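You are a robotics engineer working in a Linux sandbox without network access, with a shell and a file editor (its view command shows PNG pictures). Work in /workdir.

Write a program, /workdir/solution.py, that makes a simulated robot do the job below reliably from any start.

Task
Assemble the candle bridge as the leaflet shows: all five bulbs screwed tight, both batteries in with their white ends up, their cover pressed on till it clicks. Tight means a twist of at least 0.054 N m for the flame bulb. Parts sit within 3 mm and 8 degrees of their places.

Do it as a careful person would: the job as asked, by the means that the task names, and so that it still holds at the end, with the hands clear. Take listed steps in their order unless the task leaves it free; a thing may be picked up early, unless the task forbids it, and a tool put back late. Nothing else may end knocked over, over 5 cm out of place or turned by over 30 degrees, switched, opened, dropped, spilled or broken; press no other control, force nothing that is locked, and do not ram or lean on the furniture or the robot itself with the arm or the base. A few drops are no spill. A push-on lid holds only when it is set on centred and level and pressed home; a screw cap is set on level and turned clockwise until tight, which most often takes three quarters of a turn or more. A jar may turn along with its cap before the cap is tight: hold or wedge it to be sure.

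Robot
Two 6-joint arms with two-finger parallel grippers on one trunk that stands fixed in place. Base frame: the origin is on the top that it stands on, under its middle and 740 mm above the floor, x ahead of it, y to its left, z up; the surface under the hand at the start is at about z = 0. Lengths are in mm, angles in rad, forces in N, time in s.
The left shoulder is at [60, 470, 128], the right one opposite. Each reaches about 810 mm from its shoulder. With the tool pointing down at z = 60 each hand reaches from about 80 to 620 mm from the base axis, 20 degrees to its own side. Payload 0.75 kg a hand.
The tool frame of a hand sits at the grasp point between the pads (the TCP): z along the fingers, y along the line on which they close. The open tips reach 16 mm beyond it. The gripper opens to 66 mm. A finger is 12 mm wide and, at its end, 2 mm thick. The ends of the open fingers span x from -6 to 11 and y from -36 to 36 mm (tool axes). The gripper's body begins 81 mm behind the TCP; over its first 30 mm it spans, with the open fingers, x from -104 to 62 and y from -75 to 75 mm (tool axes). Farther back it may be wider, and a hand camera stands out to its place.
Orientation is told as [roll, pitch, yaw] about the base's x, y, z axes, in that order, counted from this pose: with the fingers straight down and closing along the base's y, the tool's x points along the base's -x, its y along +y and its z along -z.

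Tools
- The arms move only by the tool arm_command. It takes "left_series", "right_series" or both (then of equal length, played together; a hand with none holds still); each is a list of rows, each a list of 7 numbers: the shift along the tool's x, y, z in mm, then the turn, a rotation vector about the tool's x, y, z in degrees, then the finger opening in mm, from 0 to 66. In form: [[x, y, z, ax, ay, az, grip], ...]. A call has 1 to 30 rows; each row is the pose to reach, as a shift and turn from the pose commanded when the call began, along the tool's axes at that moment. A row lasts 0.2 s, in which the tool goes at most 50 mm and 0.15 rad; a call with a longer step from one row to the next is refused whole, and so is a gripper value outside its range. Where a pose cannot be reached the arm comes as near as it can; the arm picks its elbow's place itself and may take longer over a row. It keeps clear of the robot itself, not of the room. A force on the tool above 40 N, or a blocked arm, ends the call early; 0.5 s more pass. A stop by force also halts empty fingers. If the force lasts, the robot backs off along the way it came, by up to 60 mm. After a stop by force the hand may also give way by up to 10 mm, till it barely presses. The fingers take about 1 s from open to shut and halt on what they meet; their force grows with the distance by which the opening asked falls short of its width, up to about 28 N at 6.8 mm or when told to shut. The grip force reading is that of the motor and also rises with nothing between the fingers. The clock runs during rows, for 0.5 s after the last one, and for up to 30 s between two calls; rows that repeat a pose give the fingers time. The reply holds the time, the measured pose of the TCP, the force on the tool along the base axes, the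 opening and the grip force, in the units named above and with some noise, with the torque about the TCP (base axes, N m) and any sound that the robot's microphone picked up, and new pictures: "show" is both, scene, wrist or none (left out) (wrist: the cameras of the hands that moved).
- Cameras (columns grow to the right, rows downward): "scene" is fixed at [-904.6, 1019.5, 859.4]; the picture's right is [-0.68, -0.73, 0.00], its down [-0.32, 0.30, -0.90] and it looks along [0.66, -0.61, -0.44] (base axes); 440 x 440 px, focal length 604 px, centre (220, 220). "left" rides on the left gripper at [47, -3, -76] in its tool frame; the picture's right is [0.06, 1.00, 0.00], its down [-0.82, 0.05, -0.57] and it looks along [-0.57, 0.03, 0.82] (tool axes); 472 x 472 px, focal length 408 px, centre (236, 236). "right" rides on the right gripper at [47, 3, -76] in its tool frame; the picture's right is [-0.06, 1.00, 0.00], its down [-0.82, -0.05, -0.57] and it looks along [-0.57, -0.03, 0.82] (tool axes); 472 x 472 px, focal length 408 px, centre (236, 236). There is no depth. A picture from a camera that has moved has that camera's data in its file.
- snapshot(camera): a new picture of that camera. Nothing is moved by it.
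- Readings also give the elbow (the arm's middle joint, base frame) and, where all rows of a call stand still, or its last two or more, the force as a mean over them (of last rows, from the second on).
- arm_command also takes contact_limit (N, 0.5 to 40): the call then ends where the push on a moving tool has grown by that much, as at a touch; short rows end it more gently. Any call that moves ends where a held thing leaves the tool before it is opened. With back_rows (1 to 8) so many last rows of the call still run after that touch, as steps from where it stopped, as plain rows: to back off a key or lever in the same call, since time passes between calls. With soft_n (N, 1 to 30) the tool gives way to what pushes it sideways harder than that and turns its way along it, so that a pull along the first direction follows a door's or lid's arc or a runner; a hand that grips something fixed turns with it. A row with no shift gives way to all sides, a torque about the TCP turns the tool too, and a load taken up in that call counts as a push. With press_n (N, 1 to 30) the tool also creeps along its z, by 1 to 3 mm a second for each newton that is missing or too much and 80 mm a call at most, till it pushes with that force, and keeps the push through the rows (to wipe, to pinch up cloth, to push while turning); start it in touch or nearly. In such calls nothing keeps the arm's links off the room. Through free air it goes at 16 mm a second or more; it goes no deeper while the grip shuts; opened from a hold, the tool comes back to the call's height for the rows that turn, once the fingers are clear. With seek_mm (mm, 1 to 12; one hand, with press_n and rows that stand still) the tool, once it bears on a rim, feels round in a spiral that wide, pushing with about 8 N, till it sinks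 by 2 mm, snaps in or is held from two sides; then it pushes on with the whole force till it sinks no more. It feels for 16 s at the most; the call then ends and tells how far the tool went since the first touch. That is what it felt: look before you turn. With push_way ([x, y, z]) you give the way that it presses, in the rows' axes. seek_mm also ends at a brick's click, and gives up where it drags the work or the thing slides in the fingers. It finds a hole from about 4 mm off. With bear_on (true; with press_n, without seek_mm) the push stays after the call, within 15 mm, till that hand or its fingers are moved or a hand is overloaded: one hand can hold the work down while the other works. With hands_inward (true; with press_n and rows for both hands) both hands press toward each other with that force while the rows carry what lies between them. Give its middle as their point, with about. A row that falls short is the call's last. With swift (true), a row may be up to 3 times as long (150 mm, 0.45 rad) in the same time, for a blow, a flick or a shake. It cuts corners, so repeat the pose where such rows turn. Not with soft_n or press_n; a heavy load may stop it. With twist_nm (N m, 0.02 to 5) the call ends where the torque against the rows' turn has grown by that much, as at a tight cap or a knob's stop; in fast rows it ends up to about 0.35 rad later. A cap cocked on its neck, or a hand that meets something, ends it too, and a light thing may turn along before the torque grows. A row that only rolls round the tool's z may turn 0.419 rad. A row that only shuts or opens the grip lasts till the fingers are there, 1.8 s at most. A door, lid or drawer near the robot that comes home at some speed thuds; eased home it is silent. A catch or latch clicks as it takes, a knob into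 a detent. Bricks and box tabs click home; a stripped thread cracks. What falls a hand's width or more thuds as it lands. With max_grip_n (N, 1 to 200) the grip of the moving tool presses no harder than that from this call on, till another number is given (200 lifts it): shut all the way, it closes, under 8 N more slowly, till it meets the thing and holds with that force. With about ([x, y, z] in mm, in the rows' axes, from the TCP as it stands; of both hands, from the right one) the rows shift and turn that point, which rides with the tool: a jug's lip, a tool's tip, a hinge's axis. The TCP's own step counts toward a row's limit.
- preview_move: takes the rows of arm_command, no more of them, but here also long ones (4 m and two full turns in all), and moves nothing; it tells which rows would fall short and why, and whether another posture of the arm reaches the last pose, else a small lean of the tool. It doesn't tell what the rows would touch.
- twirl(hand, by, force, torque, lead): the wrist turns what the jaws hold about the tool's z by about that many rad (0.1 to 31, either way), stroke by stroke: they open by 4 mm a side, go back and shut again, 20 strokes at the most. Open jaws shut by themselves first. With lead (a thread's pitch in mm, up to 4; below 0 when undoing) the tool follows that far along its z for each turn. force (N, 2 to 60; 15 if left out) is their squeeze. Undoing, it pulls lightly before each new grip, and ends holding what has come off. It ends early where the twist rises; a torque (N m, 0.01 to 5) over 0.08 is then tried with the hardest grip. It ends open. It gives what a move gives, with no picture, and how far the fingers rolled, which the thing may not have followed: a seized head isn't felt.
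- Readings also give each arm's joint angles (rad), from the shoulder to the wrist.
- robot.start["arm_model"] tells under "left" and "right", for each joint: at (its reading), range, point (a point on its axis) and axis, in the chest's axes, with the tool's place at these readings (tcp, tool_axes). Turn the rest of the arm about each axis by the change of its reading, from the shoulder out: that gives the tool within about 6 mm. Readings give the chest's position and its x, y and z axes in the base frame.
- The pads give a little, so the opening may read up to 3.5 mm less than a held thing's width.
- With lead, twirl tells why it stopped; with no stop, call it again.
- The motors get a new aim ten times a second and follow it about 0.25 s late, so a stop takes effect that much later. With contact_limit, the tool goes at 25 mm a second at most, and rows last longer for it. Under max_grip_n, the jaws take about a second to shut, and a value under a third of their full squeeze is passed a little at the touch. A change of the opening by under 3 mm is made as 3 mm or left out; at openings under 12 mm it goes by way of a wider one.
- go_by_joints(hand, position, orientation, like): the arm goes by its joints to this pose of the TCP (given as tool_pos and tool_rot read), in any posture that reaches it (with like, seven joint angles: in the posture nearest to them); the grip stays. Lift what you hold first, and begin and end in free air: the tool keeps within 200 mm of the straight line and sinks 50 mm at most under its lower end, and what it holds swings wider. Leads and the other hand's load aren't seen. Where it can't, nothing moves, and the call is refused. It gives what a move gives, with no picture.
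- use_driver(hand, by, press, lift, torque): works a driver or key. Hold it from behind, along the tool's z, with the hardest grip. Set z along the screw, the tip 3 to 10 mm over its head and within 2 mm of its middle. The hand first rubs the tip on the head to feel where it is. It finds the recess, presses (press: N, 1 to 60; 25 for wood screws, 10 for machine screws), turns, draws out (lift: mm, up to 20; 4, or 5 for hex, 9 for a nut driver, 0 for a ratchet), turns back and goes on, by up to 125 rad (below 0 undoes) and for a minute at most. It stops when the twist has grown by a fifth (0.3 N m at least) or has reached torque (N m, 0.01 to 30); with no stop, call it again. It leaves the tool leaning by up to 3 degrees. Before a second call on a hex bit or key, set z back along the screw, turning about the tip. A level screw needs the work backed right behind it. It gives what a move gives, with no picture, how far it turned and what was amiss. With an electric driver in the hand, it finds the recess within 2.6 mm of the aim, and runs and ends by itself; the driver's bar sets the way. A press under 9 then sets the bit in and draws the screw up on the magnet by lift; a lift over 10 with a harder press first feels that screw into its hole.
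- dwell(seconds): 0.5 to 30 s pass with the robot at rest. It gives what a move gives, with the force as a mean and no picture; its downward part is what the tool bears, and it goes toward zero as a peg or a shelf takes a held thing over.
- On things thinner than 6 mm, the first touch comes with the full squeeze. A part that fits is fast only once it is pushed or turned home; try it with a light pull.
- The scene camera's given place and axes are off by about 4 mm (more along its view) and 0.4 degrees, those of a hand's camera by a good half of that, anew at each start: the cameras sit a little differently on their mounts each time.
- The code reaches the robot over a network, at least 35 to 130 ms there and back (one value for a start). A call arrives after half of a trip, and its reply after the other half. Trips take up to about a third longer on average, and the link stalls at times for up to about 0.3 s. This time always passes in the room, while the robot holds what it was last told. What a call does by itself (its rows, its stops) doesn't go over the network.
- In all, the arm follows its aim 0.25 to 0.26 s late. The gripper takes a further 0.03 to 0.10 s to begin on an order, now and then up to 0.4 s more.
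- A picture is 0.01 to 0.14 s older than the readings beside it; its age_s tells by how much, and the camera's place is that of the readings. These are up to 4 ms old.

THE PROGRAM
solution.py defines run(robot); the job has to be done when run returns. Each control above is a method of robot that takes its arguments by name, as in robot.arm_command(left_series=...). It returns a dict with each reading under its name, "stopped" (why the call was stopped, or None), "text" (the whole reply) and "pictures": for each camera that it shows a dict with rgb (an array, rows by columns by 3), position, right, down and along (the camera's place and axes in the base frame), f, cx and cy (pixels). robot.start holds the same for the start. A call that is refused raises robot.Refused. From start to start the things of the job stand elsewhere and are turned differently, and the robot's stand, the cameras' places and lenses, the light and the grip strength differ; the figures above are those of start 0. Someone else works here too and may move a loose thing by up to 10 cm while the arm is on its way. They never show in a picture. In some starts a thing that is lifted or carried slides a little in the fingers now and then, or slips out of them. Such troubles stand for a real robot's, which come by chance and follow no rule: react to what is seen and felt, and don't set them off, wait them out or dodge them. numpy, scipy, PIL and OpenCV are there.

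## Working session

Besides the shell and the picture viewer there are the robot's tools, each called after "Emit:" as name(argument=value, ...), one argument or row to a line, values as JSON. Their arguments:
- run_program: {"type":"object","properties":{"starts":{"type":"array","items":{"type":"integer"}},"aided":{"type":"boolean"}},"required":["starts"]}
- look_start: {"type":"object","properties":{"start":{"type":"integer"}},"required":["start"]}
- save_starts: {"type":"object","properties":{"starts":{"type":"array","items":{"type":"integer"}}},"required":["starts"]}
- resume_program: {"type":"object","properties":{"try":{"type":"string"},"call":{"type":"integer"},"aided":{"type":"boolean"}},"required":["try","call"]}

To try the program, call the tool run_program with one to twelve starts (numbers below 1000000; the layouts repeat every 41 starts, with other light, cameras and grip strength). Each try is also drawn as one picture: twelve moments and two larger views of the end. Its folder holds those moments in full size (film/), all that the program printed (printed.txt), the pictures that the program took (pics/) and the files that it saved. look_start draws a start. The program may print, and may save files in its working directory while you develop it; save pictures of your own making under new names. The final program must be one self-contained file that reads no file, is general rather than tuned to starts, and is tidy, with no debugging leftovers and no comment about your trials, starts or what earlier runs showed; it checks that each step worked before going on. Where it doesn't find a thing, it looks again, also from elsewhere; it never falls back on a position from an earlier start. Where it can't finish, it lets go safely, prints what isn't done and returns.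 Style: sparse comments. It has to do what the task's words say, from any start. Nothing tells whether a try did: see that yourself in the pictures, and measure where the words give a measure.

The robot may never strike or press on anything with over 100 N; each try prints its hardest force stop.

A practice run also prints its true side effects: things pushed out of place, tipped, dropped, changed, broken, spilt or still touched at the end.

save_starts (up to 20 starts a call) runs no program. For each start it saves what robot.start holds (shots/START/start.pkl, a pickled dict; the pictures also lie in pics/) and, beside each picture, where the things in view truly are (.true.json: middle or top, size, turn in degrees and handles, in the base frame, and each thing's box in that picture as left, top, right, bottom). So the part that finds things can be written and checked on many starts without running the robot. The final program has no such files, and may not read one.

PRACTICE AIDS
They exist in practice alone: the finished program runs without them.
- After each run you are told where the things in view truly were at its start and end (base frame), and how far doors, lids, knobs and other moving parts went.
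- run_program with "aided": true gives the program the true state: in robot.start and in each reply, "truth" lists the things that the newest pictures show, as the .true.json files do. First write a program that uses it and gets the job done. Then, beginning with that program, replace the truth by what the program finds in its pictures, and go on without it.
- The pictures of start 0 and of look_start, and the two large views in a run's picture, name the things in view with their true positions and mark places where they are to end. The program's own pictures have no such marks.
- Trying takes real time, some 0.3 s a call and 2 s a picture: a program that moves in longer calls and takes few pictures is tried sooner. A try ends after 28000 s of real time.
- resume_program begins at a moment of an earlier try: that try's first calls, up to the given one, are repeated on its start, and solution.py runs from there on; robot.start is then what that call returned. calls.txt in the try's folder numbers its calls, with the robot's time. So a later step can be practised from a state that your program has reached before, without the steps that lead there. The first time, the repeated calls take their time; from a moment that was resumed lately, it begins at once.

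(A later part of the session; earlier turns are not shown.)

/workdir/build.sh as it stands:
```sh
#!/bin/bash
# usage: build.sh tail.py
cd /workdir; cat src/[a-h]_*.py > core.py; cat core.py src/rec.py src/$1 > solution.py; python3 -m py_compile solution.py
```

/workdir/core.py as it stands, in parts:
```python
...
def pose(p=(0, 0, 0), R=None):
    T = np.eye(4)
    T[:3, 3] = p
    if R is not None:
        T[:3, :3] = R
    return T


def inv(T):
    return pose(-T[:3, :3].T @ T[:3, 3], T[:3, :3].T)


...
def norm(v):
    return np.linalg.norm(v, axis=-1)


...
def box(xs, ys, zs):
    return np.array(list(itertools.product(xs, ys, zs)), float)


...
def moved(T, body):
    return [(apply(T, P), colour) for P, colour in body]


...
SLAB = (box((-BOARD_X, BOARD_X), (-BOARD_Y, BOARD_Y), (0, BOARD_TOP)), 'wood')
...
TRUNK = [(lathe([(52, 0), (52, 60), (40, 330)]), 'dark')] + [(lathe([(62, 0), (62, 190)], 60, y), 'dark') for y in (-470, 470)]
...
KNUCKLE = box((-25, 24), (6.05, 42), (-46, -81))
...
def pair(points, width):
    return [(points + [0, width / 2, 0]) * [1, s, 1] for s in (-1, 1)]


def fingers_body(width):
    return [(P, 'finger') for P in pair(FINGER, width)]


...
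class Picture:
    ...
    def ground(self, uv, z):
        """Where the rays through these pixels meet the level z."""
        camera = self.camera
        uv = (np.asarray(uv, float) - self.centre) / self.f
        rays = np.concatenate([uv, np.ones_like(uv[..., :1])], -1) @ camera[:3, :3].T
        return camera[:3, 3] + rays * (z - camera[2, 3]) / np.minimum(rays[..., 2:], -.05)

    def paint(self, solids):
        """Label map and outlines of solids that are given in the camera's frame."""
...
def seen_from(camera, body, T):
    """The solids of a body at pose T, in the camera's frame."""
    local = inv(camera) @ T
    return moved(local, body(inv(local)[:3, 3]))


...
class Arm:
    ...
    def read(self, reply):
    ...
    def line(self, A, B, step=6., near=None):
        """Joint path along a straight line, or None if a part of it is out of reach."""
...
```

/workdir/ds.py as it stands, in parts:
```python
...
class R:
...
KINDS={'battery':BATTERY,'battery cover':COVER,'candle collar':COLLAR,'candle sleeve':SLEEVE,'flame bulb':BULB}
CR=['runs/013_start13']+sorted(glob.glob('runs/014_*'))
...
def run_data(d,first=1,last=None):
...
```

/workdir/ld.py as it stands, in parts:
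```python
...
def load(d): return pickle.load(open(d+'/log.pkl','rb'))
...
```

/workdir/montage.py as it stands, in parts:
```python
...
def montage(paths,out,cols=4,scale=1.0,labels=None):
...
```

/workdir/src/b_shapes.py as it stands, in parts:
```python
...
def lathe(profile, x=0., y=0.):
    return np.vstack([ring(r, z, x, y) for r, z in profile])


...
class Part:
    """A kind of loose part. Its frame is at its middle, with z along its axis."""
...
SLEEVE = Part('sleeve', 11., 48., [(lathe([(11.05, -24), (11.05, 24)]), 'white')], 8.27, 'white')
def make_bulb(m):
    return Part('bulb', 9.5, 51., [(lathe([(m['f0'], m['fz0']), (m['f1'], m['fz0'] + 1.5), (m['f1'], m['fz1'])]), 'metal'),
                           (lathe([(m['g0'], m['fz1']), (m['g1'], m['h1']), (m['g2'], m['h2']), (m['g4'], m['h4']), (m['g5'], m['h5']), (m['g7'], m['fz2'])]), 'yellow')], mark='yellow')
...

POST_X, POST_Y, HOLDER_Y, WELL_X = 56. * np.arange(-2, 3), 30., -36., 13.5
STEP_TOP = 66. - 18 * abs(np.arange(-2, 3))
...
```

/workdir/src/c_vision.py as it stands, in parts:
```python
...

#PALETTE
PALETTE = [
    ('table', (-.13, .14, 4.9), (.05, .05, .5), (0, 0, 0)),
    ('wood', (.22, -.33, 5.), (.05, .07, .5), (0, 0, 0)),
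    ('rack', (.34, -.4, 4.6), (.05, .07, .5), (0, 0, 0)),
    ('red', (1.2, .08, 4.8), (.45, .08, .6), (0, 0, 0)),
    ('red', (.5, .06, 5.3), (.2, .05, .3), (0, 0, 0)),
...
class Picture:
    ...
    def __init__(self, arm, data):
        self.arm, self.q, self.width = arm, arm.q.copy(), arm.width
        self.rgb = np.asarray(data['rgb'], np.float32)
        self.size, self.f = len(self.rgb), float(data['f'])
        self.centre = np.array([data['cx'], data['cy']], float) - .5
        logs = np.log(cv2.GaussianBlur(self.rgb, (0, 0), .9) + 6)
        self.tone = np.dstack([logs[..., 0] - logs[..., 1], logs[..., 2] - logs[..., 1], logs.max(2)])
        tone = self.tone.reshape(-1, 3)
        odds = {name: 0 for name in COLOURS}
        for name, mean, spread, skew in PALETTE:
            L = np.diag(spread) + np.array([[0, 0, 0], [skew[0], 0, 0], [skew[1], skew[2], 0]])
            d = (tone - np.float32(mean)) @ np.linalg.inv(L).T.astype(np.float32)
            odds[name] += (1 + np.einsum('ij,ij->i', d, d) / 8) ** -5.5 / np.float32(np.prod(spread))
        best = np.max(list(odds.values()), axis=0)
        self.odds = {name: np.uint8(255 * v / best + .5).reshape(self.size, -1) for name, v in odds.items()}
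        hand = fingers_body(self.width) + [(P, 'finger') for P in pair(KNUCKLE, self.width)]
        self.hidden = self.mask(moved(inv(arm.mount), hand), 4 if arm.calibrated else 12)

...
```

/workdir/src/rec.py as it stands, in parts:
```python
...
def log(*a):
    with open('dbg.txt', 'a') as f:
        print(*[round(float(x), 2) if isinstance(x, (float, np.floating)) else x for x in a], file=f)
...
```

```bash
cd /workdir && cat src/f_survey.py src/rec.py src/x_close.py ds.py ld.py modelfit.py montage.py
```

```text
# ------------------------------------------------------------------ survey

class Surveyor:
    """Moves the hands about in free air and finds out where things are."""

    def __init__(self, robot):
        self.robot, self.world = robot, World()
        self.arms = [Arm(robot, side) for side in ('left', 'right')]

    def gauge(self, arm, opening=None, without=None):
        load = []
        if arm.held is not None:
            part = arm.held.part
            load = [apply(arm.held.pose, ring_hull(part))]
        return Gauge(self.world, self.world.obstacles(without), arm.width if opening is None else opening, load)

    def travel(self, arm, q, **options):
        if not arm.follow(arm.paced(plan_route(arm, q, self.gauge(arm))), **options):
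            raise Trouble('stopped on the way: %s' % arm.reply['stopped'])

    def park(self, arm):
        q = arm.joints_for(pose((270, -arm.chain.sign * 370, 230), hand_turn(0)))
        if abs(q - arm.q).max() > .1:
            self.travel(arm, q)

    def take_turn(self, arm):
        for other in self.arms:
            if other is not arm:
                self.park(other)

    def look(self, arm, target, distance, *way, **options):
        self.take_turn(arm)
        self.travel(arm, plan_view(arm, self.gauge(arm), np.array(target, float), distance, *way, **options), rest=1, show='wrist')
        return arm.picture()

    def sight_bridge(self, picture):
        """The bridge's pose in the camera's frame, or None."""
        guesses = match_bridge(picture, None, np.arange(24) * 15 * DEG)[:5]
        if self.world.bridge is not None:
            guesses = match_bridge(picture, self.world.bridge, (0, -.1, .1))[:1] + guesses
        for guess in guesses:
            fit = Fit(bridge_body, guess, [view_of(picture)], [40, 40, 20, .1, .1, .3], (20, 16, 12, 9, 6, 4, 2.5, 2.5), step=4)
            if fit.score > .68 and fit.count > 150:
                return inv(picture.camera) @ fit.pose
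        return None

    def search_bridge(self, arm):
        for x, y in ((280, -15), (340, 70), (340, -100), (200, 70), (200, -100), (420, 0)):
            picture = self.look(arm, (x, y, 30), 380, 0, .1, margin=40)
            seen = self.sight_bridge(picture)
            if seen is not None:
                return picture, seen
        raise Trouble('the bridge was not found')

    def calibrate(self):
        """Look at the bridge from many sides with each hand. Gives the pictures."""
        for _ in range(3):
            sightings, fingers = [], {}
            for arm in self.arms:
                sightings.append(self.search_bridge(arm))
                fingers[arm] = fit_fingers([sightings[-1][0]])
                self.world.bridge = calibrate(sightings, fingers)[0]
                for way in ((300, -1.6, .3, .15), (260, -.9, -.35, -.1), (320, -.3, .55, .1), (250, .3, .1, -.2),
                            (300, .9, -.35, .15), (280, 1.6, .4, -.1)):
                    picture = self.look(arm, apply(self.world.bridge, (0, 0, 50)), *way, margin=30)
                    seen = self.sight_bridge(picture)
                    if seen is not None:
                        sightings.append((picture, seen))
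                        self.world.bridge = calibrate(sightings, fingers)[0]
                fingers[arm] = fit_fingers([picture for picture, _ in sightings if picture.arm is arm])
                arm.calibrated = True
            self.world.bridge, worst = calibrate(sightings, fingers)
            log('calibration', len(sightings), worst, [f.score for f in fingers.values()], self.world.bridge[:2, 3])
            if worst < 8 and len(sightings) >= 11:
                return [picture for picture, _ in sightings]
        raise Trouble('the views of the bridge do not agree')

    def sweep(self, arm, yaw=0.):
        """Pictures of all of this arm's side of the table."""
        places = ((130, 170), (300, 170), (480, 200), (520, 400), (350, 340), (330, 480), (190, 370))
        return [self.look(arm, (x, -arm.chain.sign * y, 10), 310, yaw, .15, margin=35) for x, y in places]

    def find_furniture(self, pictures):
        def refine(solids, T):
            return Fit(lambda eye: solids, T, [view_of(p) for p in pictures if norm(p.camera[:3, 3] - T[:3, 3]) < 500],
                       [5, 5, .01, 1e-4, 1e-4, .03], (16, 12, 9, 6, 4, 3), step=6).pose

        boards = []
        for sign, extras in ((1, PEGS), (-1, RACKS)):
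            T = find_on_ground(pictures, 'wood', (-BOARD_X, BOARD_X), (-BOARD_Y, BOARD_Y), lambda P: P[..., 1] * sign > 0)
            boards.append((refine([SLAB] + extras, T), extras))
        T = find_on_ground(pictures, 'white', (0, 90), (-210, 210), lambda P: (abs(P[..., 0] - 490) < 130) & (abs(P[..., 1]) < 200))
        self.world.furnish(boards, refine(LEAFLET, T))




import pickle as _pickle, time as _time, traceback as _tb
class Recorder:
    def __init__(s, robot):
        s._r = robot; s.start = robot.start; s.Refused = robot.Refused; s.log = [('start', {}, robot.start)]
    def __getattr__(s, name):
        def call(**kw):
            try: o = getattr(s._r, name)(**kw)
            except s.Refused as e:
                s.log.append((name, kw, str(e))); raise
            s.log.append((name, kw, o)); return o
        return call
    def save(s):
        _pickle.dump(s.log, open('log.pkl', 'wb'))
np.set_printoptions(precision=2, suppress=True, linewidth=170)
def log(*a):
    with open('dbg.txt', 'a') as f:
        print(*[round(float(x), 2) if isinstance(x, (float, np.floating)) else x for x in a], file=f)
def session(robot, fn):
    robot = Recorder(robot); t = _time.time()
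    try: fn(robot)
    except Exception: log(_tb.format_exc()); print(_tb.format_exc().splitlines()[-1])
    finally: robot.save(); log('real', _time.time() - t, 'cpu', _time.process_time())
def run(robot): session(robot, collect)
def collect(robot):
    s = Surveyor(robot); truth = robot.start['truth']
    pictures = s.calibrate()
    for arm in s.arms[::-1]: pictures += s.sweep(arm)
    s.find_furniture(pictures)
    log([T[:2, 3] for T, _ in s.world.boards], s.world.leaflet[:2, 3])
    _pickle.dump(([a.errors for a in s.arms], s.world.bridge, s.world.boards, s.world.leaflet), open('cal.pkl', 'wb'))
    kinds = {'battery': BATTERY, 'battery cover': COVER, 'candle collar': COLLAR, 'candle sleeve': SLEEVE, 'flame bulb': BULB}
    s.world.things = [Thing(kinds[t['name']], pose(t['centre'])) for t in truth if t['name'] in kinds]
    rng = np.random.default_rng(int(s.world.bridge[0, 3])); done = {}
    for th in s.world.things:
        done[th.part] = done.get(th.part, 0) + 1
        if done[th.part] > 2: continue
        arm = s.arms[int(th.at[1] < 0)]
        for tilt in (-.35, .15):
            try: s.look(arm, th.at, 165, rng.uniform(-1.3, 1.3), tilt, margin=12)
            except Trouble as e: log(th.at, e)
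from ld import *
from core import *
import core
class R:
    def __init__(s,o): s.start=o
KINDS={'battery':BATTERY,'battery cover':COVER,'candle collar':COLLAR,'candle sleeve':SLEEVE,'flame bulb':BULB}
CR=['runs/013_start13']+sorted(glob.glob('runs/014_*'))
def overlay(p,solids,s=1,hidden=None,im=None):
    if im is None: im=cv2.resize(p.rgb[:,:,::-1].astype(np.uint8),None,fx=s,fy=s,interpolation=cv2.INTER_CUBIC)
    X,u,n,own,other=p.contour(solids,p.hidden if hidden is None else hidden,3)
    if len(u):
      sh,cl=p.edges(u,n,own,other,2.5)
      for a,e,c in zip(u,sh,cl): cv2.circle(im,tuple(np.int32((a*s+(s-1)/2)*16)),14,(0,255,0) if abs(e)<.8 and c>.15 else (255,0,255),-1,16,4)
    return im
def crop(p,body,T,s=3,r=70,camera=None,hidden=None):
    c=p.camera if camera is None else camera
    im=overlay(p,seen_from(c,body,T),s,hidden); u=np.clip(p.project(apply(inv(c),T[:3,3])),r,471-r).astype(int)*s
    return im[u[1]-r*s:u[1]+r*s,u[0]-r*s:u[0]+r*s]
def run_data(d,first=1,last=None):
    L=load(d); er,B,boards,leaf=pickle.load(open(d+'/cal.pkl','rb'))[:4]
    arms={h:Arm(R(L[0][2]),h) for h in('left','right')}
    for a,e in zip(arms.values(),er): a.tune(e); a.calibrated=True
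    P=[]
    for i,h,o in shots(L)[2:][first-1:last]:
        arms[h].read(o); p=Picture(arms[h],o['pictures'][h]); p.i=i; P.append(p)
    tr={}
    for n,kw,o in L:
        if isinstance(o,dict):
            for t in o.get('truth',[]): tr[t['name'],tuple(t['centre'])]=t
    tr=list(tr.values()); tb=[t for t in tr if t['name']=='candle bridge']
    off=np.r_[B[:2,3]-tb[0]['centre'][:2],0] if tb else np.zeros(3)
    return P,tr,off,B,boards,leaf
def guesses(t,off):
    c=np.array(t['centre'])+off; Z=rz(t['yaw']*DEG)
    if t['tilt']<3: return [pose(c,Z if t['name']!='battery cover' else Z@rz(a)) for a in ((0,PI/2) if t['name']=='battery cover' else (0,))]
    return [pose(c,Z@rz(b)@rot(np.array([np.cos(a),np.sin(a),0])*t['tilt']*DEG)) for a in np.arange(4)*PI/2 for b in ((0,PI/2) if t['name']=='battery cover' else (0,))]
def near_views(P,T,n=5,far=420):
    V=[p for p in P if p.sees(T[:3,3])[1] and norm(p.camera[:3,3]-T[:3,3])<far]
    return sorted(V,key=lambda p:norm(p.camera[:3,3]-T[:3,3]))[:n]
if __name__=='__main__':
    out={}
    for d in CR:
        P,tr,off,B,boards,leaf=run_data(d); row=[]
        for t in tr:
            if t['name'] not in KINDS: continue
            part=KINDS[t['name']]; G=guesses(t,off); V=near_views(P,G[0])
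            if not V: continue
            sp=[4,4,1,.01,.01,.1] if t['tilt']<3 else [4,4,1,.1,.1,.1]
            f=max([Fit(part.body,g,[view_of(p) for p in V],sp) for g in G],key=lambda f:f.score)
            row.append((t,f.pose,f.score))
        out[d]=row
        print(d,len(row),' '.join('%s%d:%.2f'%(KINDS[t['name']].name[:3],t['tilt'],s) for t,T,s in row))
        print('   ',[t for t in tr if t['name']=='battery cover'][:1],sorted({t['name'] for t in tr}-set(KINDS)))
    pickle.dump(out,open('ds.pkl','wb'))
import pickle,glob,numpy as np,cv2
from montage import montage
np.set_printoptions(precision=2,suppress=True,linewidth=170)
def load(d): return pickle.load(open(d+'/log.pkl','rb'))
def shots(L):
    out=[]
    for i,(n,kw,o) in enumerate(L):
        if isinstance(o,dict):
            for h in('left','right'):
                if h in o.get('pictures',{}): out.append((i,h,o))
    return out
RUNS=['runs/010_start1']+sorted(glob.glob('runs/011_*'))
from ds import *
def sdist(p,camera,body,T,u,lab):
    "signed distance of measured points u to the outline of their solid"
    so=seen_from(camera,body,T); out=np.zeros(len(u))
    for k in set(lab):
        uv=p.project(so[k][0][so[k][0][:,2]>12]); H=uv[cv2.convexHull(uv.astype(np.float32),returnPoints=False).ravel()]
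        d=np.roll(H,-1,0)-H; n=np.c_[d[:,1],-d[:,0]]/(norm(d)[:,None]+1e-9)
        out[lab==k]=-((u[lab==k][:,None]-H)*n).sum(2).max(1)
    return out
def refit(items,make,m,free,rounds=5,reach=3,damp=1.):
    "items: dicts with views, T, prior, spread"
    for it in range(rounds):
        A=np.eye(len(free))*damp; b=np.zeros(len(free)); body=make(m); sc=[]
        for I in items:
            bd=lambda m:(lambda eye:make(m)(eye,I))
            f=Fit(bd(m),I['T'],I['views'],I['spread'],(reach*2,reach,reach) if it else I.get('reaches',(12,9,6,4,3,3)),I['prior']); I['T']=f.pose; I['score']=f.score; sc.append(f.score)
            rs=[];Js=[];Jm=[];W=[]
            for p,c,hid in I['views']:
                so=seen_from(c,bd(m),f.pose); X,u,n,own,other=p.contour(so,hid,3)
                if len(u)<5: continue
                lab=pick(p.paint(so)[0],u-1.5*n).astype(int)-1
                sh,cl=p.edges(u,n,own,other,reach); um=u+n*sh[:,None]
                r,J=Fit.errors(f.pose,p,c,apply(inv(f.pose)@c,X),um,n)
                d0=sdist(p,c,bd(m),f.pose,u,lab)
                Jm.append(np.array([(sdist(p,c,bd({**m,k:m[k]+.05}),f.pose,u,lab)-d0)/.05 for k in free]).T); rs.append(r); Js.append(J); W.append(cl/(1+(r/(reach/4))**2))
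            if not rs or f.score<I.get('min',.3): continue
            r,J,Jm,w=map(np.concatenate,(rs,Js,Jm,W)); K=np.diag(1/np.square(I['spread']))
            H=np.linalg.inv(J.T@(J*w[:,None])+K); B=J.T@(Jm*w[:,None]); g=J.T@(w*r)+K@difference(f.pose,I['prior'])
            A+=Jm.T@(Jm*w[:,None])-B.T@H@B; b+=Jm.T@(w*r)-B.T@H@g
        for k,x in zip(free,-np.linalg.solve(A,b)): m[k]+=x
        print(np.round(np.median(sc),2),{k:round(float(m[k]),2) for k in free})
    print('sd',np.sqrt(np.diag(np.linalg.inv(A))))
    return m
def calibrated(d,name='base'):
    L,arms,P=pics(d); b,x=pickle.load(open('cal2_%s.pkl'%name,'rb'))[d]
    for h,a in arms.items():
        a.offsets=x[h][:6]; a.mount=a.nominal_mount@delta(x[h][6:12]); a.chain.shoulder=a.chain.shoulder+x[h][12:15]
    return L,arms,P,pose((b[0],b[1],0),rz(b[2]))
def start0():
    L=load('runs/006_start0'); arms={h:Arm(R(L[0]),h) for h in('left','right')}
    M,VV=pickle.load(open('ba1.pkl','rb')); V=[]
    for i,h,Rr,t in VV: arms[h].read(L[i]); V.append((h,arms[h].q.copy(),pose(t,Rr)))
    b,x,r=solve(arms,V,np.array([1*DEG,1*DEG,1*DEG,3*DEG,3*DEG,4*DEG]+[2.5]*3+[.3*DEG]*3+[3,3,1.5,1e-6,1e-6]))
    for h,a in arms.items():
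        a.offsets=x[h][:6]; a.mount=a.nominal_mount@delta(x[h][6:12]); a.chain.shoulder=a.chain.shoulder+x[h][12:15]
    return arms,pose((b[0],b[1],0),rz(b[2]))
def oldpics(d,arms,tag=None):
    out=[]
    for o in load(d)[1:]:
        h=o.get('hand')
        if h in o['pictures'] and (tag is None or o.get('tag')==tag):
            arms[h].read(o); out.append(Picture(arms[h],o['pictures'][h]))
    return out
def darken(p): p.like={'finger':np.clip((4.5-p.tone[...,2])/.4,0,1).astype(np.float32),**{k:p.like['red'] for k in COLOURS if k!='finger'}}
import sys, cv2, numpy as np
def montage(paths,out,cols=4,scale=1.0,labels=None):
    ims=[]
    for i,p in enumerate(paths):
        im=cv2.imread(p) if isinstance(p,str) else p.copy()
        im=cv2.resize(im,None,fx=scale,fy=scale,interpolation=cv2.INTER_CUBIC if scale>1 else cv2.INTER_AREA)
        if labels: cv2.putText(im,str(labels[i]),(4,16),0,0.55,(0,255,255),2)
        ims.append(im)
    h=max(i.shape[0] for i in ims); w=max(i.shape[1] for i in ims)
    rows=(len(ims)+cols-1)//cols
    M=np.zeros((rows*h,cols*w,3),np.uint8)
    for k,im in enumerate(ims):
        M[k//cols*h:k//cols*h+im.shape[0],k%cols*w:k%cols*w+im.shape[1]]=im
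    cv2.imwrite(out,M)
if __name__=='__main__':
    import os
    montage(sys.argv[4:],sys.argv[1],int(sys.argv[2]),float(sys.argv[3]),[os.path.basename(p)[:-4] for p in sys.argv[4:]])
```

View /workdir/start0/pics/000_scene.png

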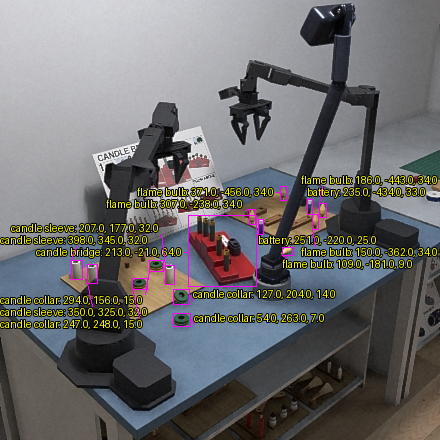

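```bash
cd /workdir && ls runs runs/013_start13 | head -60; cat shots/0/*scene*.true.json 2>/dev/null | head -c 1500; ls shots/0 shots/0/*; python3 -c "
import pickle
d=pickle.load(open('ds.pkl','rb'))
for k,v in d.items(): print(k,len(v))
print(list(d.values())[0][0])"
```

```text
runs:
002_start1
005_start0
006_start0
007_start0
008_start0
009_start0
010_start1
011_start13
011_start14
011_start19
011_start2
011_start26
011_start3
011_start31
011_start37
011_start5
011_start8
013_start13
014_start1
014_start20
014_start4
014_start6
014_start7
014_start9

runs/013_start13:
cal.pkl
calls.txt
dbg.txt
film
film.png
log.pkl
pics
printed.txt
solution.py
shots/0/start.pkl

shots/0:
pics
start.pkl

shots/0/pics:
000_left.json
000_left.png
000_left.true.json
000_right.json
000_right.png
000_right.true.json
000_scene.json
000_scene.png
000_scene.true.json
runs/013_start13 18
runs/014_start1 17
runs/014_start20 18
runs/014_start4 16
runs/014_start6 18
runs/014_start7 17
runs/014_start9 18
({'name': 'candle collar', 'centre': [160.0, 202.0, 7.0], 'size': [39.0, 39.0, 13.0], 'yaw': -78.0, 'tilt': 0, 'foot_top_z': [0.0, 13.0]}, array([[ 2.64983038e-01,  9.64250947e-01,  2.02521125e-03,
         1.57743012e+02],
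       [-9.64172697e-01,  2.64933248e-01,  1.34678787e-02,
         2.02554064e+02],
       [ 1.24498690e-02, -5.52141280e-03,  9.99907253e-01,
         7.45440967e+00],
       [ 0.00000000e+00,  0.00000000e+00,  0.00000000e+00,
         1.00000000e+00]]), np.float64(0.553513631456267))
```

```bash
cd /workdir && python3 - <<'E'
import re
s=open('src/b_shapes.py').read()
i=s.index('def make_bulb'); j=s.index('POST_X, POST_Y, HOLDER_Y')
s=s[:i]+"""BULB = Part('bulb', 9.4, 51., [(lathe([(3.5, -25.3), (4.5, -23.8), (4.5, -16.5)]), 'metal'),
                               (lathe([(6.8, -16.5), (9.15, -10.2), (9.4, 2.5), (1, 25.4)]), 'yellow')], mark='yellow')

"""+s[j:]
open('src/b_shapes.py','w').write(s)
E
./build.sh x_close.py
cat > t.py <<'E'
import json,glob,numpy as np,cv2,collections
im=np.full((700,1400,3),255,np.uint8)
col={'candle collar':(0,160,0),'candle sleeve':(120,120,120),'flame bulb':(0,180,230),'battery':(255,0,0),'battery cover':(0,0,0),'candle bridge':(0,0,255)}
cnt=collections.Counter(); tl=collections.defaultdict(list)
for d in sorted(glob.glob('shots/*'),key=lambda s:int(s.split('/')[1])):
    if int(d.split('/')[1])>40: continue
    tr={}
    for f in glob.glob(d+'/pics/*.true.json'):
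        j=json.load(open(f)); j=j if isinstance(j,list) else j.get('things',j)
        for t in j: tr[t['name'],tuple(t['centre'])]=t
    for t in tr.values():
        if t['name'] in col:
            x,y,z=t['centre']; cnt[t['name']]+=1; tl[t['name']].append(t['tilt'])
            cv2.circle(im,(int(700-y),int(650-x)),5 if t['tilt']<60 else 9,col[t['name']],-1 if t['tilt']<3 else 1)
for x in range(0,700,100): cv2.line(im,(0,650-x),(1400,650-x),(220,220,220)); cv2.putText(im,str(x),(2,650-x),0,.4,0)
for y in range(-600,700,100): cv2.line(im,(700-y,0),(700-y,700),(220,220,220)); cv2.putText(im,str(y),(700-y,690),0,.4,0)
for y in(470,-470): cv2.circle(im,(700-y,590),62,0)
cv2.imwrite('v/a.png',im); print(cnt)
for k,v in tl.items(): print(k,sorted(collections.Counter(v).items()))
E
python3 t.py
```

```text
Counter({'candle sleeve': 199, 'candle collar': 181, 'flame bulb': 150, 'battery': 78, 'candle bridge': 41, 'battery cover': 5})
candle bridge [(0, 41)]
candle collar [(0, 144), (15, 2), (17, 7), (18, 2), (19, 1), (20, 5), (22, 3), (23, 2), (24, 4), (25, 3), (26, 3), (28, 3), (29, 2)]
candle sleeve [(0, 166), (90, 33)]
battery [(0, 73), (90, 5)]
flame bulb [(0, 135), (92, 15)]
battery cover [(0, 5)]
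```

View /workdir/v/a.png

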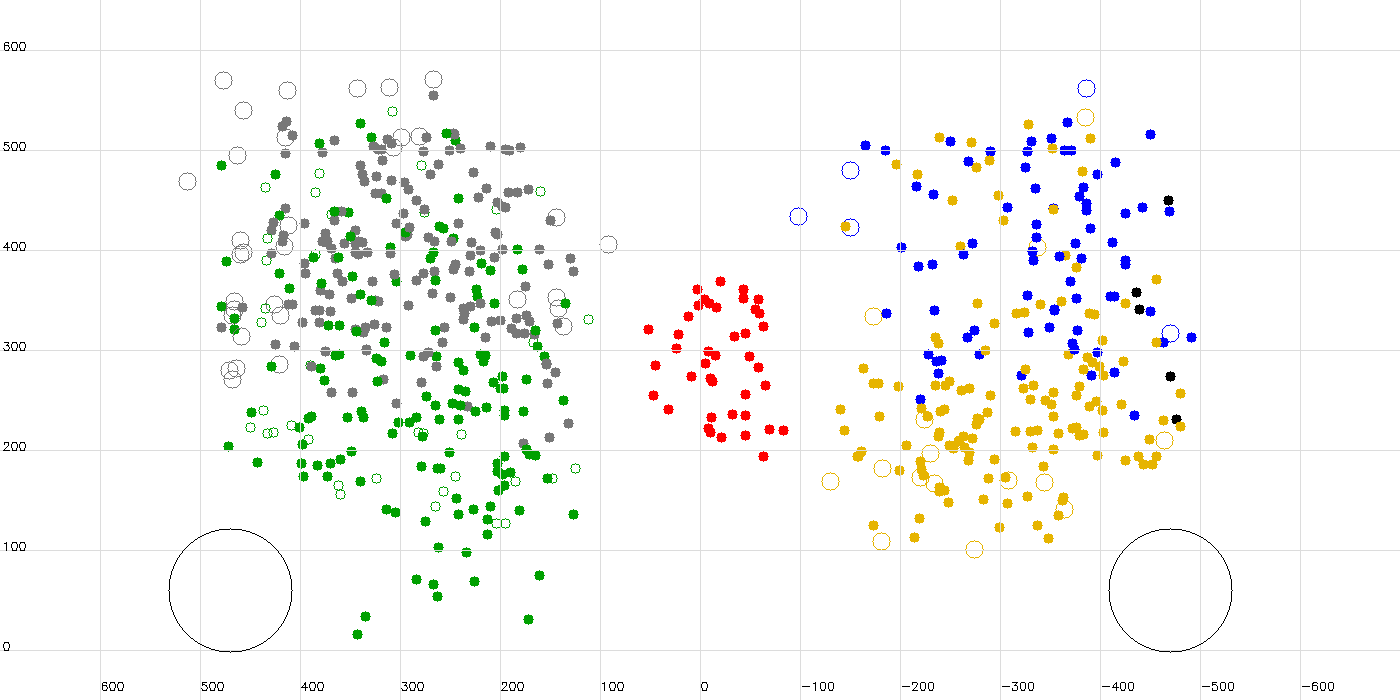

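```bash
cd /workdir && cat > pal0.py <<'E'
from ds import *
import collections
D=pickle.load(open('ds.pkl','rb')); S=collections.defaultdict(list); rng=np.random.default_rng(0)
for ri,d in enumerate(CR):
    P,tr,off,B,boards,leaf=run_data(d)
    for p in P:
        c=p.camera; so=[]
        for T,ex in boards: so+=moved(inv(c)@T,[SLAB])
        so+=[(X,'skip') for X,_ in moved(inv(c)@leaf,[(box((-140,260),(-260,260),(0,265)),'x')] if 'start1' == d[-6:] else [(box((-15,220),(-230,230),(0,280)),'x')])]
        objs=[(B,bridge_body,1.)]+[(T,KINDS[t['name']].body,s) for t,T,s in D[d]]
        for T,ex in boards:
            for X,n in ex: m=X.mean(0); objs.append((T@pose(m),(lambda eye,X=X,m=m,n=n:[(X-m,n)]),1.))
        objs+=[(pose(X.mean(0)),(lambda eye,X=X:[((X-X.mean(0))*1.6,'skip')]),1.) for X,_ in TRUNK]
        for T,b,s in sorted(objs,key=lambda o:-norm(o[0][:3,3]-c[:3,3])):
            so+=[(X,n if s>.5 else 'skip') for X,n in seen_from(c,b,T)]
        so+=moved(inv(p.arm.mount),[(X,'skip') for X in pair(KNUCKLE,p.width)]+fingers_body(p.width))
        lab=p.paint(so)[0]; names=np.array(['table']+[n for _,n in so])
        ok=cv2.erode(lab,np.ones((5,5)))==cv2.dilate(lab,np.ones((5,5)))
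        G=p.ground(np.dstack(np.meshgrid(np.arange(472),np.arange(472))),0)
        ok&=(lab>0)|((G[...,0]>30)&(G[...,0]<560)&(abs(G[...,1])<540))
        N=names[lab]
        for n in set(names)-{'skip'}:
            t=p.tone[ok&(N==n)]
            if len(t)>10:
                k=min(len(t),int(6*len(t)**.5),400); t=t[rng.choice(len(t),k,replace=False)]
                S[n].append(np.c_[t,np.full(k,2*ri+(p.arm.side=='right'))])
S={k:np.vstack(v) for k,v in S.items()}; pickle.dump(S,open('pal.pkl','wb'))
ims=[]
for n,v in S.items():
    print(n,len(v),np.median(v[:,:3],0))
    im=np.full((300,560,3),255,np.uint8); cols=rng.integers(0,220,(20,3)) if not ims else cols
    v=v[rng.permutation(len(v))[:6000]]
    for a,b,l,r in v:
        cv2.circle(im,(int(110+a*100),int(100-b*100)),0,cols[int(r)].tolist()); cv2.circle(im,(int(300+(l-2.5)*80),int(100-b*100)),0,cols[int(r)].tolist())
    cv2.line(im,(110,0),(110,300),(200,200,200)); cv2.line(im,(0,100),(560,100),(200,200,200)); cv2.putText(im,n,(5,290),0,.7,0); ims.append(im)
montage(ims,'v/a.png',3)
E
time python3 pal0.py
```

```text
blue 16260 [-0.24  0.44  4.59]
post 43257 [ 0.11 -0.08  3.94]
red 69987 [1.02 0.08 5.07]
rack 65376 [ 0.3  -0.33  4.86]
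brass 21586 [ 0.32 -0.82  4.82]
wood 123363 [ 0.19 -0.3   5.24]
table 124723 [-0.14  0.14  5.08]
hole 38052 [ 0.06 -0.1   3.66]
dark 34999 [0.04 0.08 4.03]
white 68252 [ 0.03 -0.02  5.21]
finger 124800 [0.04 0.02 3.66]
yellow 30590 [ 0.2  -0.51  5.19]
green 36311 [-0.45 -0.27  4.61]
orange 1318 [ 0.26 -0.77  4.85]
metal 1934 [ 0.06 -0.04  4.66]
real	1m6.342s
user	1m45.555s
sys	0m1.432s
```

View /workdir/v/a.png

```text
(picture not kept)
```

```bash
cd /workdir && cat > pal1.py <<'E'
import pickle,numpy as np,re
S=pickle.load(open('pal.pkl','rb')); rng=np.random.default_rng(0)
K=dict(table=1,wood=2,rack=2,red=3,white=3,green=2,orange=1,blue=3,yellow=2,brass=1,dark=2,post=1,metal=1,finger=1)
W=dict(table=1.5,wood=1.5,rack=1.,metal=.5,orange=.5)
REG=np.diag([.016,.018,.12])**2; rows=[]
def dens(X,m,C):
    L=np.linalg.cholesky(C); d=(X-m)@np.linalg.inv(L).T; q=(d*d).sum(1)
    return (1+q/8)**-5.5/np.prod(np.diag(L)),q
model={}
for n,k in K.items():
    X=S[n][rng.permutation(len(S[n]))[:20000],:3]; best=None
    for tr in range(4 if k>1 else 1):
        M=X[rng.choice(len(X),k)]; C=[np.cov(X.T)]*k; w=np.ones(k)/k
        for it in range(60):
            D,Q=map(np.array,zip(*[dens(X,m,c) for m,c in zip(M,C)])); D=D*w[:,None]; ll=np.log(D.sum(0)).mean(); R=D/D.sum(0); w=R.mean(1); U=R*11/(8+Q)
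            M=(U@X)/U.sum(1)[:,None]; C=[((X-m).T*u)@(X-m)/r.sum()+REG*.5 for m,u,r in zip(M,U,R)]
        if best is None or ll>best[0]: best=(ll,w,M,C)
    model[n]=[(w*W.get(n,1),m,c+REG) for w,m,c in zip(*best[1:])]
    for w,m,c in model[n]:
        L=np.linalg.cholesky(c); f=lambda v,p=3:'('+', '.join(('%.*f'%(p,x)).replace('0.','.',1) if abs(x)<1 else '%.2f'%x for x in v)+')'
        rows.append("    ('%s', %s, %s, %s, %s),"%(n,('%.2f'%w).lstrip('0'),f(m,2),f(np.diag(L)),f([L[1,0],L[2,0],L[2,1]])))
names=list(K); print('      ',' '.join('%6s'%n for n in names))
for n in names:
    X=S[n][:,:3][::3]; P=np.array([sum(w*dens(X,m,c)[0] for w,m,c in model[k]) for k in names]); P/=P.max(0)
    print('%6s'%n,' '.join('%6.2f'%v if v>.015 else '      ' for v in (P>.99).mean(1)))
s=open('src/c_vision.py').read(); i=s.index('#PALETTE'); j=s.index('#END')
s=s[:i]+'#PALETTE\nPALETTE = [\n'+'\n'.join(rows)+'\n]\n'+s[j:]
s=s.replace('for name, mean, spread, skew in PALETTE','for name, weight, mean, spread, skew in PALETTE').replace('** -5.5 / np.float32(np.prod(spread))','** -5.5 * np.float32(weight / np.prod(spread))')
open('src/c_vision.py','w').write(s); print('\n'.join(rows))
E
python3 pal1.py; ./build.sh x_close.py; time python3 - <<'E'
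from ds import *
P,tr,off,B,boards,leaf=run_data('runs/014_start1',15,28)
col=dict(table=(90,60,30),wood=(40,70,100),rack=(30,50,140),red=(0,0,255),white=(255,255,255),green=(0,255,0),orange=(0,128,255),blue=(255,100,0),yellow=(0,255,255),brass=(0,150,150),dark=(255,0,255),post=(100,0,100),metal=(150,150,150),finger=(0,0,0))
ims=[]
for p in [P[i] for i in (0,2,4,5,8,10)]:
    k=np.argmax([p.odds[n] for n in col],0); ims+=[p.rgb[...,::-1].astype(np.uint8),np.array(list(col.values()),np.uint8)[k]]
montage(ims,'v/a.png',4,.8)
E
```

```text
        table   wood   rack    red  white  green orange   blue yellow  brass   dark   post  metal finger
 table   0.98                                                                                           
  wood          0.95   0.02                                                                             
  rack          0.09   0.89                                                                             
   red                        0.99                                                                      
 white          0.02                 0.92                                                    0.05       
 green                                      0.98   0.02                                                 
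orange                                      0.03   0.66                 0.31                            
  blue                                                    0.92                 0.03                     
yellow          0.04                                             0.94                                   
 brass                                             0.09          0.05   0.83                            
  dark                                                    0.02                 0.78   0.03          0.14
  post                                                                                0.93          0.04
 metal   0.03   0.13   0.02          0.32                                      0.13   0.03   0.32   0.02
finger                                                                         0.08   0.08          0.83
    ('table', 1.50, (-.14, .14, 5.02), (.035, .029, .333), (-.010, -.012, .032)),
    ('wood', .32, (.21, -.32, 4.65), (.037, .042, .270), (-.026, .021, -.011)),
    ('wood', 1.18, (.19, -.29, 5.27), (.034, .037, .205), (-.013, -.034, .027)),
    ('rack', .47, (.33, -.38, 4.46), (.056, .057, .330), (-.066, -.077, .055)),
    ('rack', .53, (.27, -.30, 5.08), (.046, .055, .225), (-.039, -.084, .005)),
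    ('red', .29, (.90, .12, 4.52), (.149, .071, .231), (.006, .041, -.061)),
    ('red', .39, (1.15, .07, 5.22), (.129, .035, .213), (.010, .017, .032)),
    ('red', .33, (.91, .08, 5.09), (.403, .038, .253), (.024, -.237, .038)),
    ('white', .46, (.01, -.00, 5.44), (.027, .027, .207), (-.006, -.016, -.004)),
    ('white', .42, (.08, -.10, 5.04), (.046, .044, .238), (-.046, -.047, .041)),
    ('white', .13, (.02, -.02, 4.97), (.040, .038, .260), (-.025, .049, .003)),
    ('green', .39, (-.39, -.27, 4.24), (.117, .081, .245), (.003, .015, -.004)),
    ('green', .61, (-.49, -.27, 4.76), (.144, .040, .225), (.073, .103, .058)),
    ('orange', .50, (.21, -.75, 4.82), (.177, .077, .304), (-.222, .307, .023)),
    ('blue', .45, (-.20, .40, 4.51), (.130, .055, .318), (-.083, -.090, .039)),
    ('blue', .34, (-.56, .58, 4.85), (.149, .035, .347), (-.040, -.106, -.110)),
    ('blue', .21, (.09, .10, 4.46), (.073, .078, .351), (-.115, .046, -.040)),
    ('yellow', .88, (.20, -.52, 5.21), (.051, .044, .234), (-.033, -.101, .009)),
    ('yellow', .12, (.15, -.39, 4.98), (.063, .072, .305), (-.059, -.122, .014)),
    ('brass', 1.00, (.34, -.81, 4.83), (.134, .129, .234), (-.022, -.020, .022)),
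    ('dark', .54, (.00, .06, 4.36), (.043, .037, .327), (-.033, -.140, .090)),
    ('dark', .46, (.26, .09, 3.87), (.270, .039, .274), (-.007, -.062, .017)),
    ('post', 1.00, (.12, -.09, 3.94), (.157, .042, .238), (.001, .022, .037)),
    ('metal', .50, (.07, -.08, 4.72), (.086, .050, .348), (-.104, -.097, -.003)),
    ('finger', 1.00, (.04, .02, 3.63), (.062, .050, .304), (-.033, .033, .008)),
real	0m4.504s
user	0m7.100s
sys	0m0.321s
```

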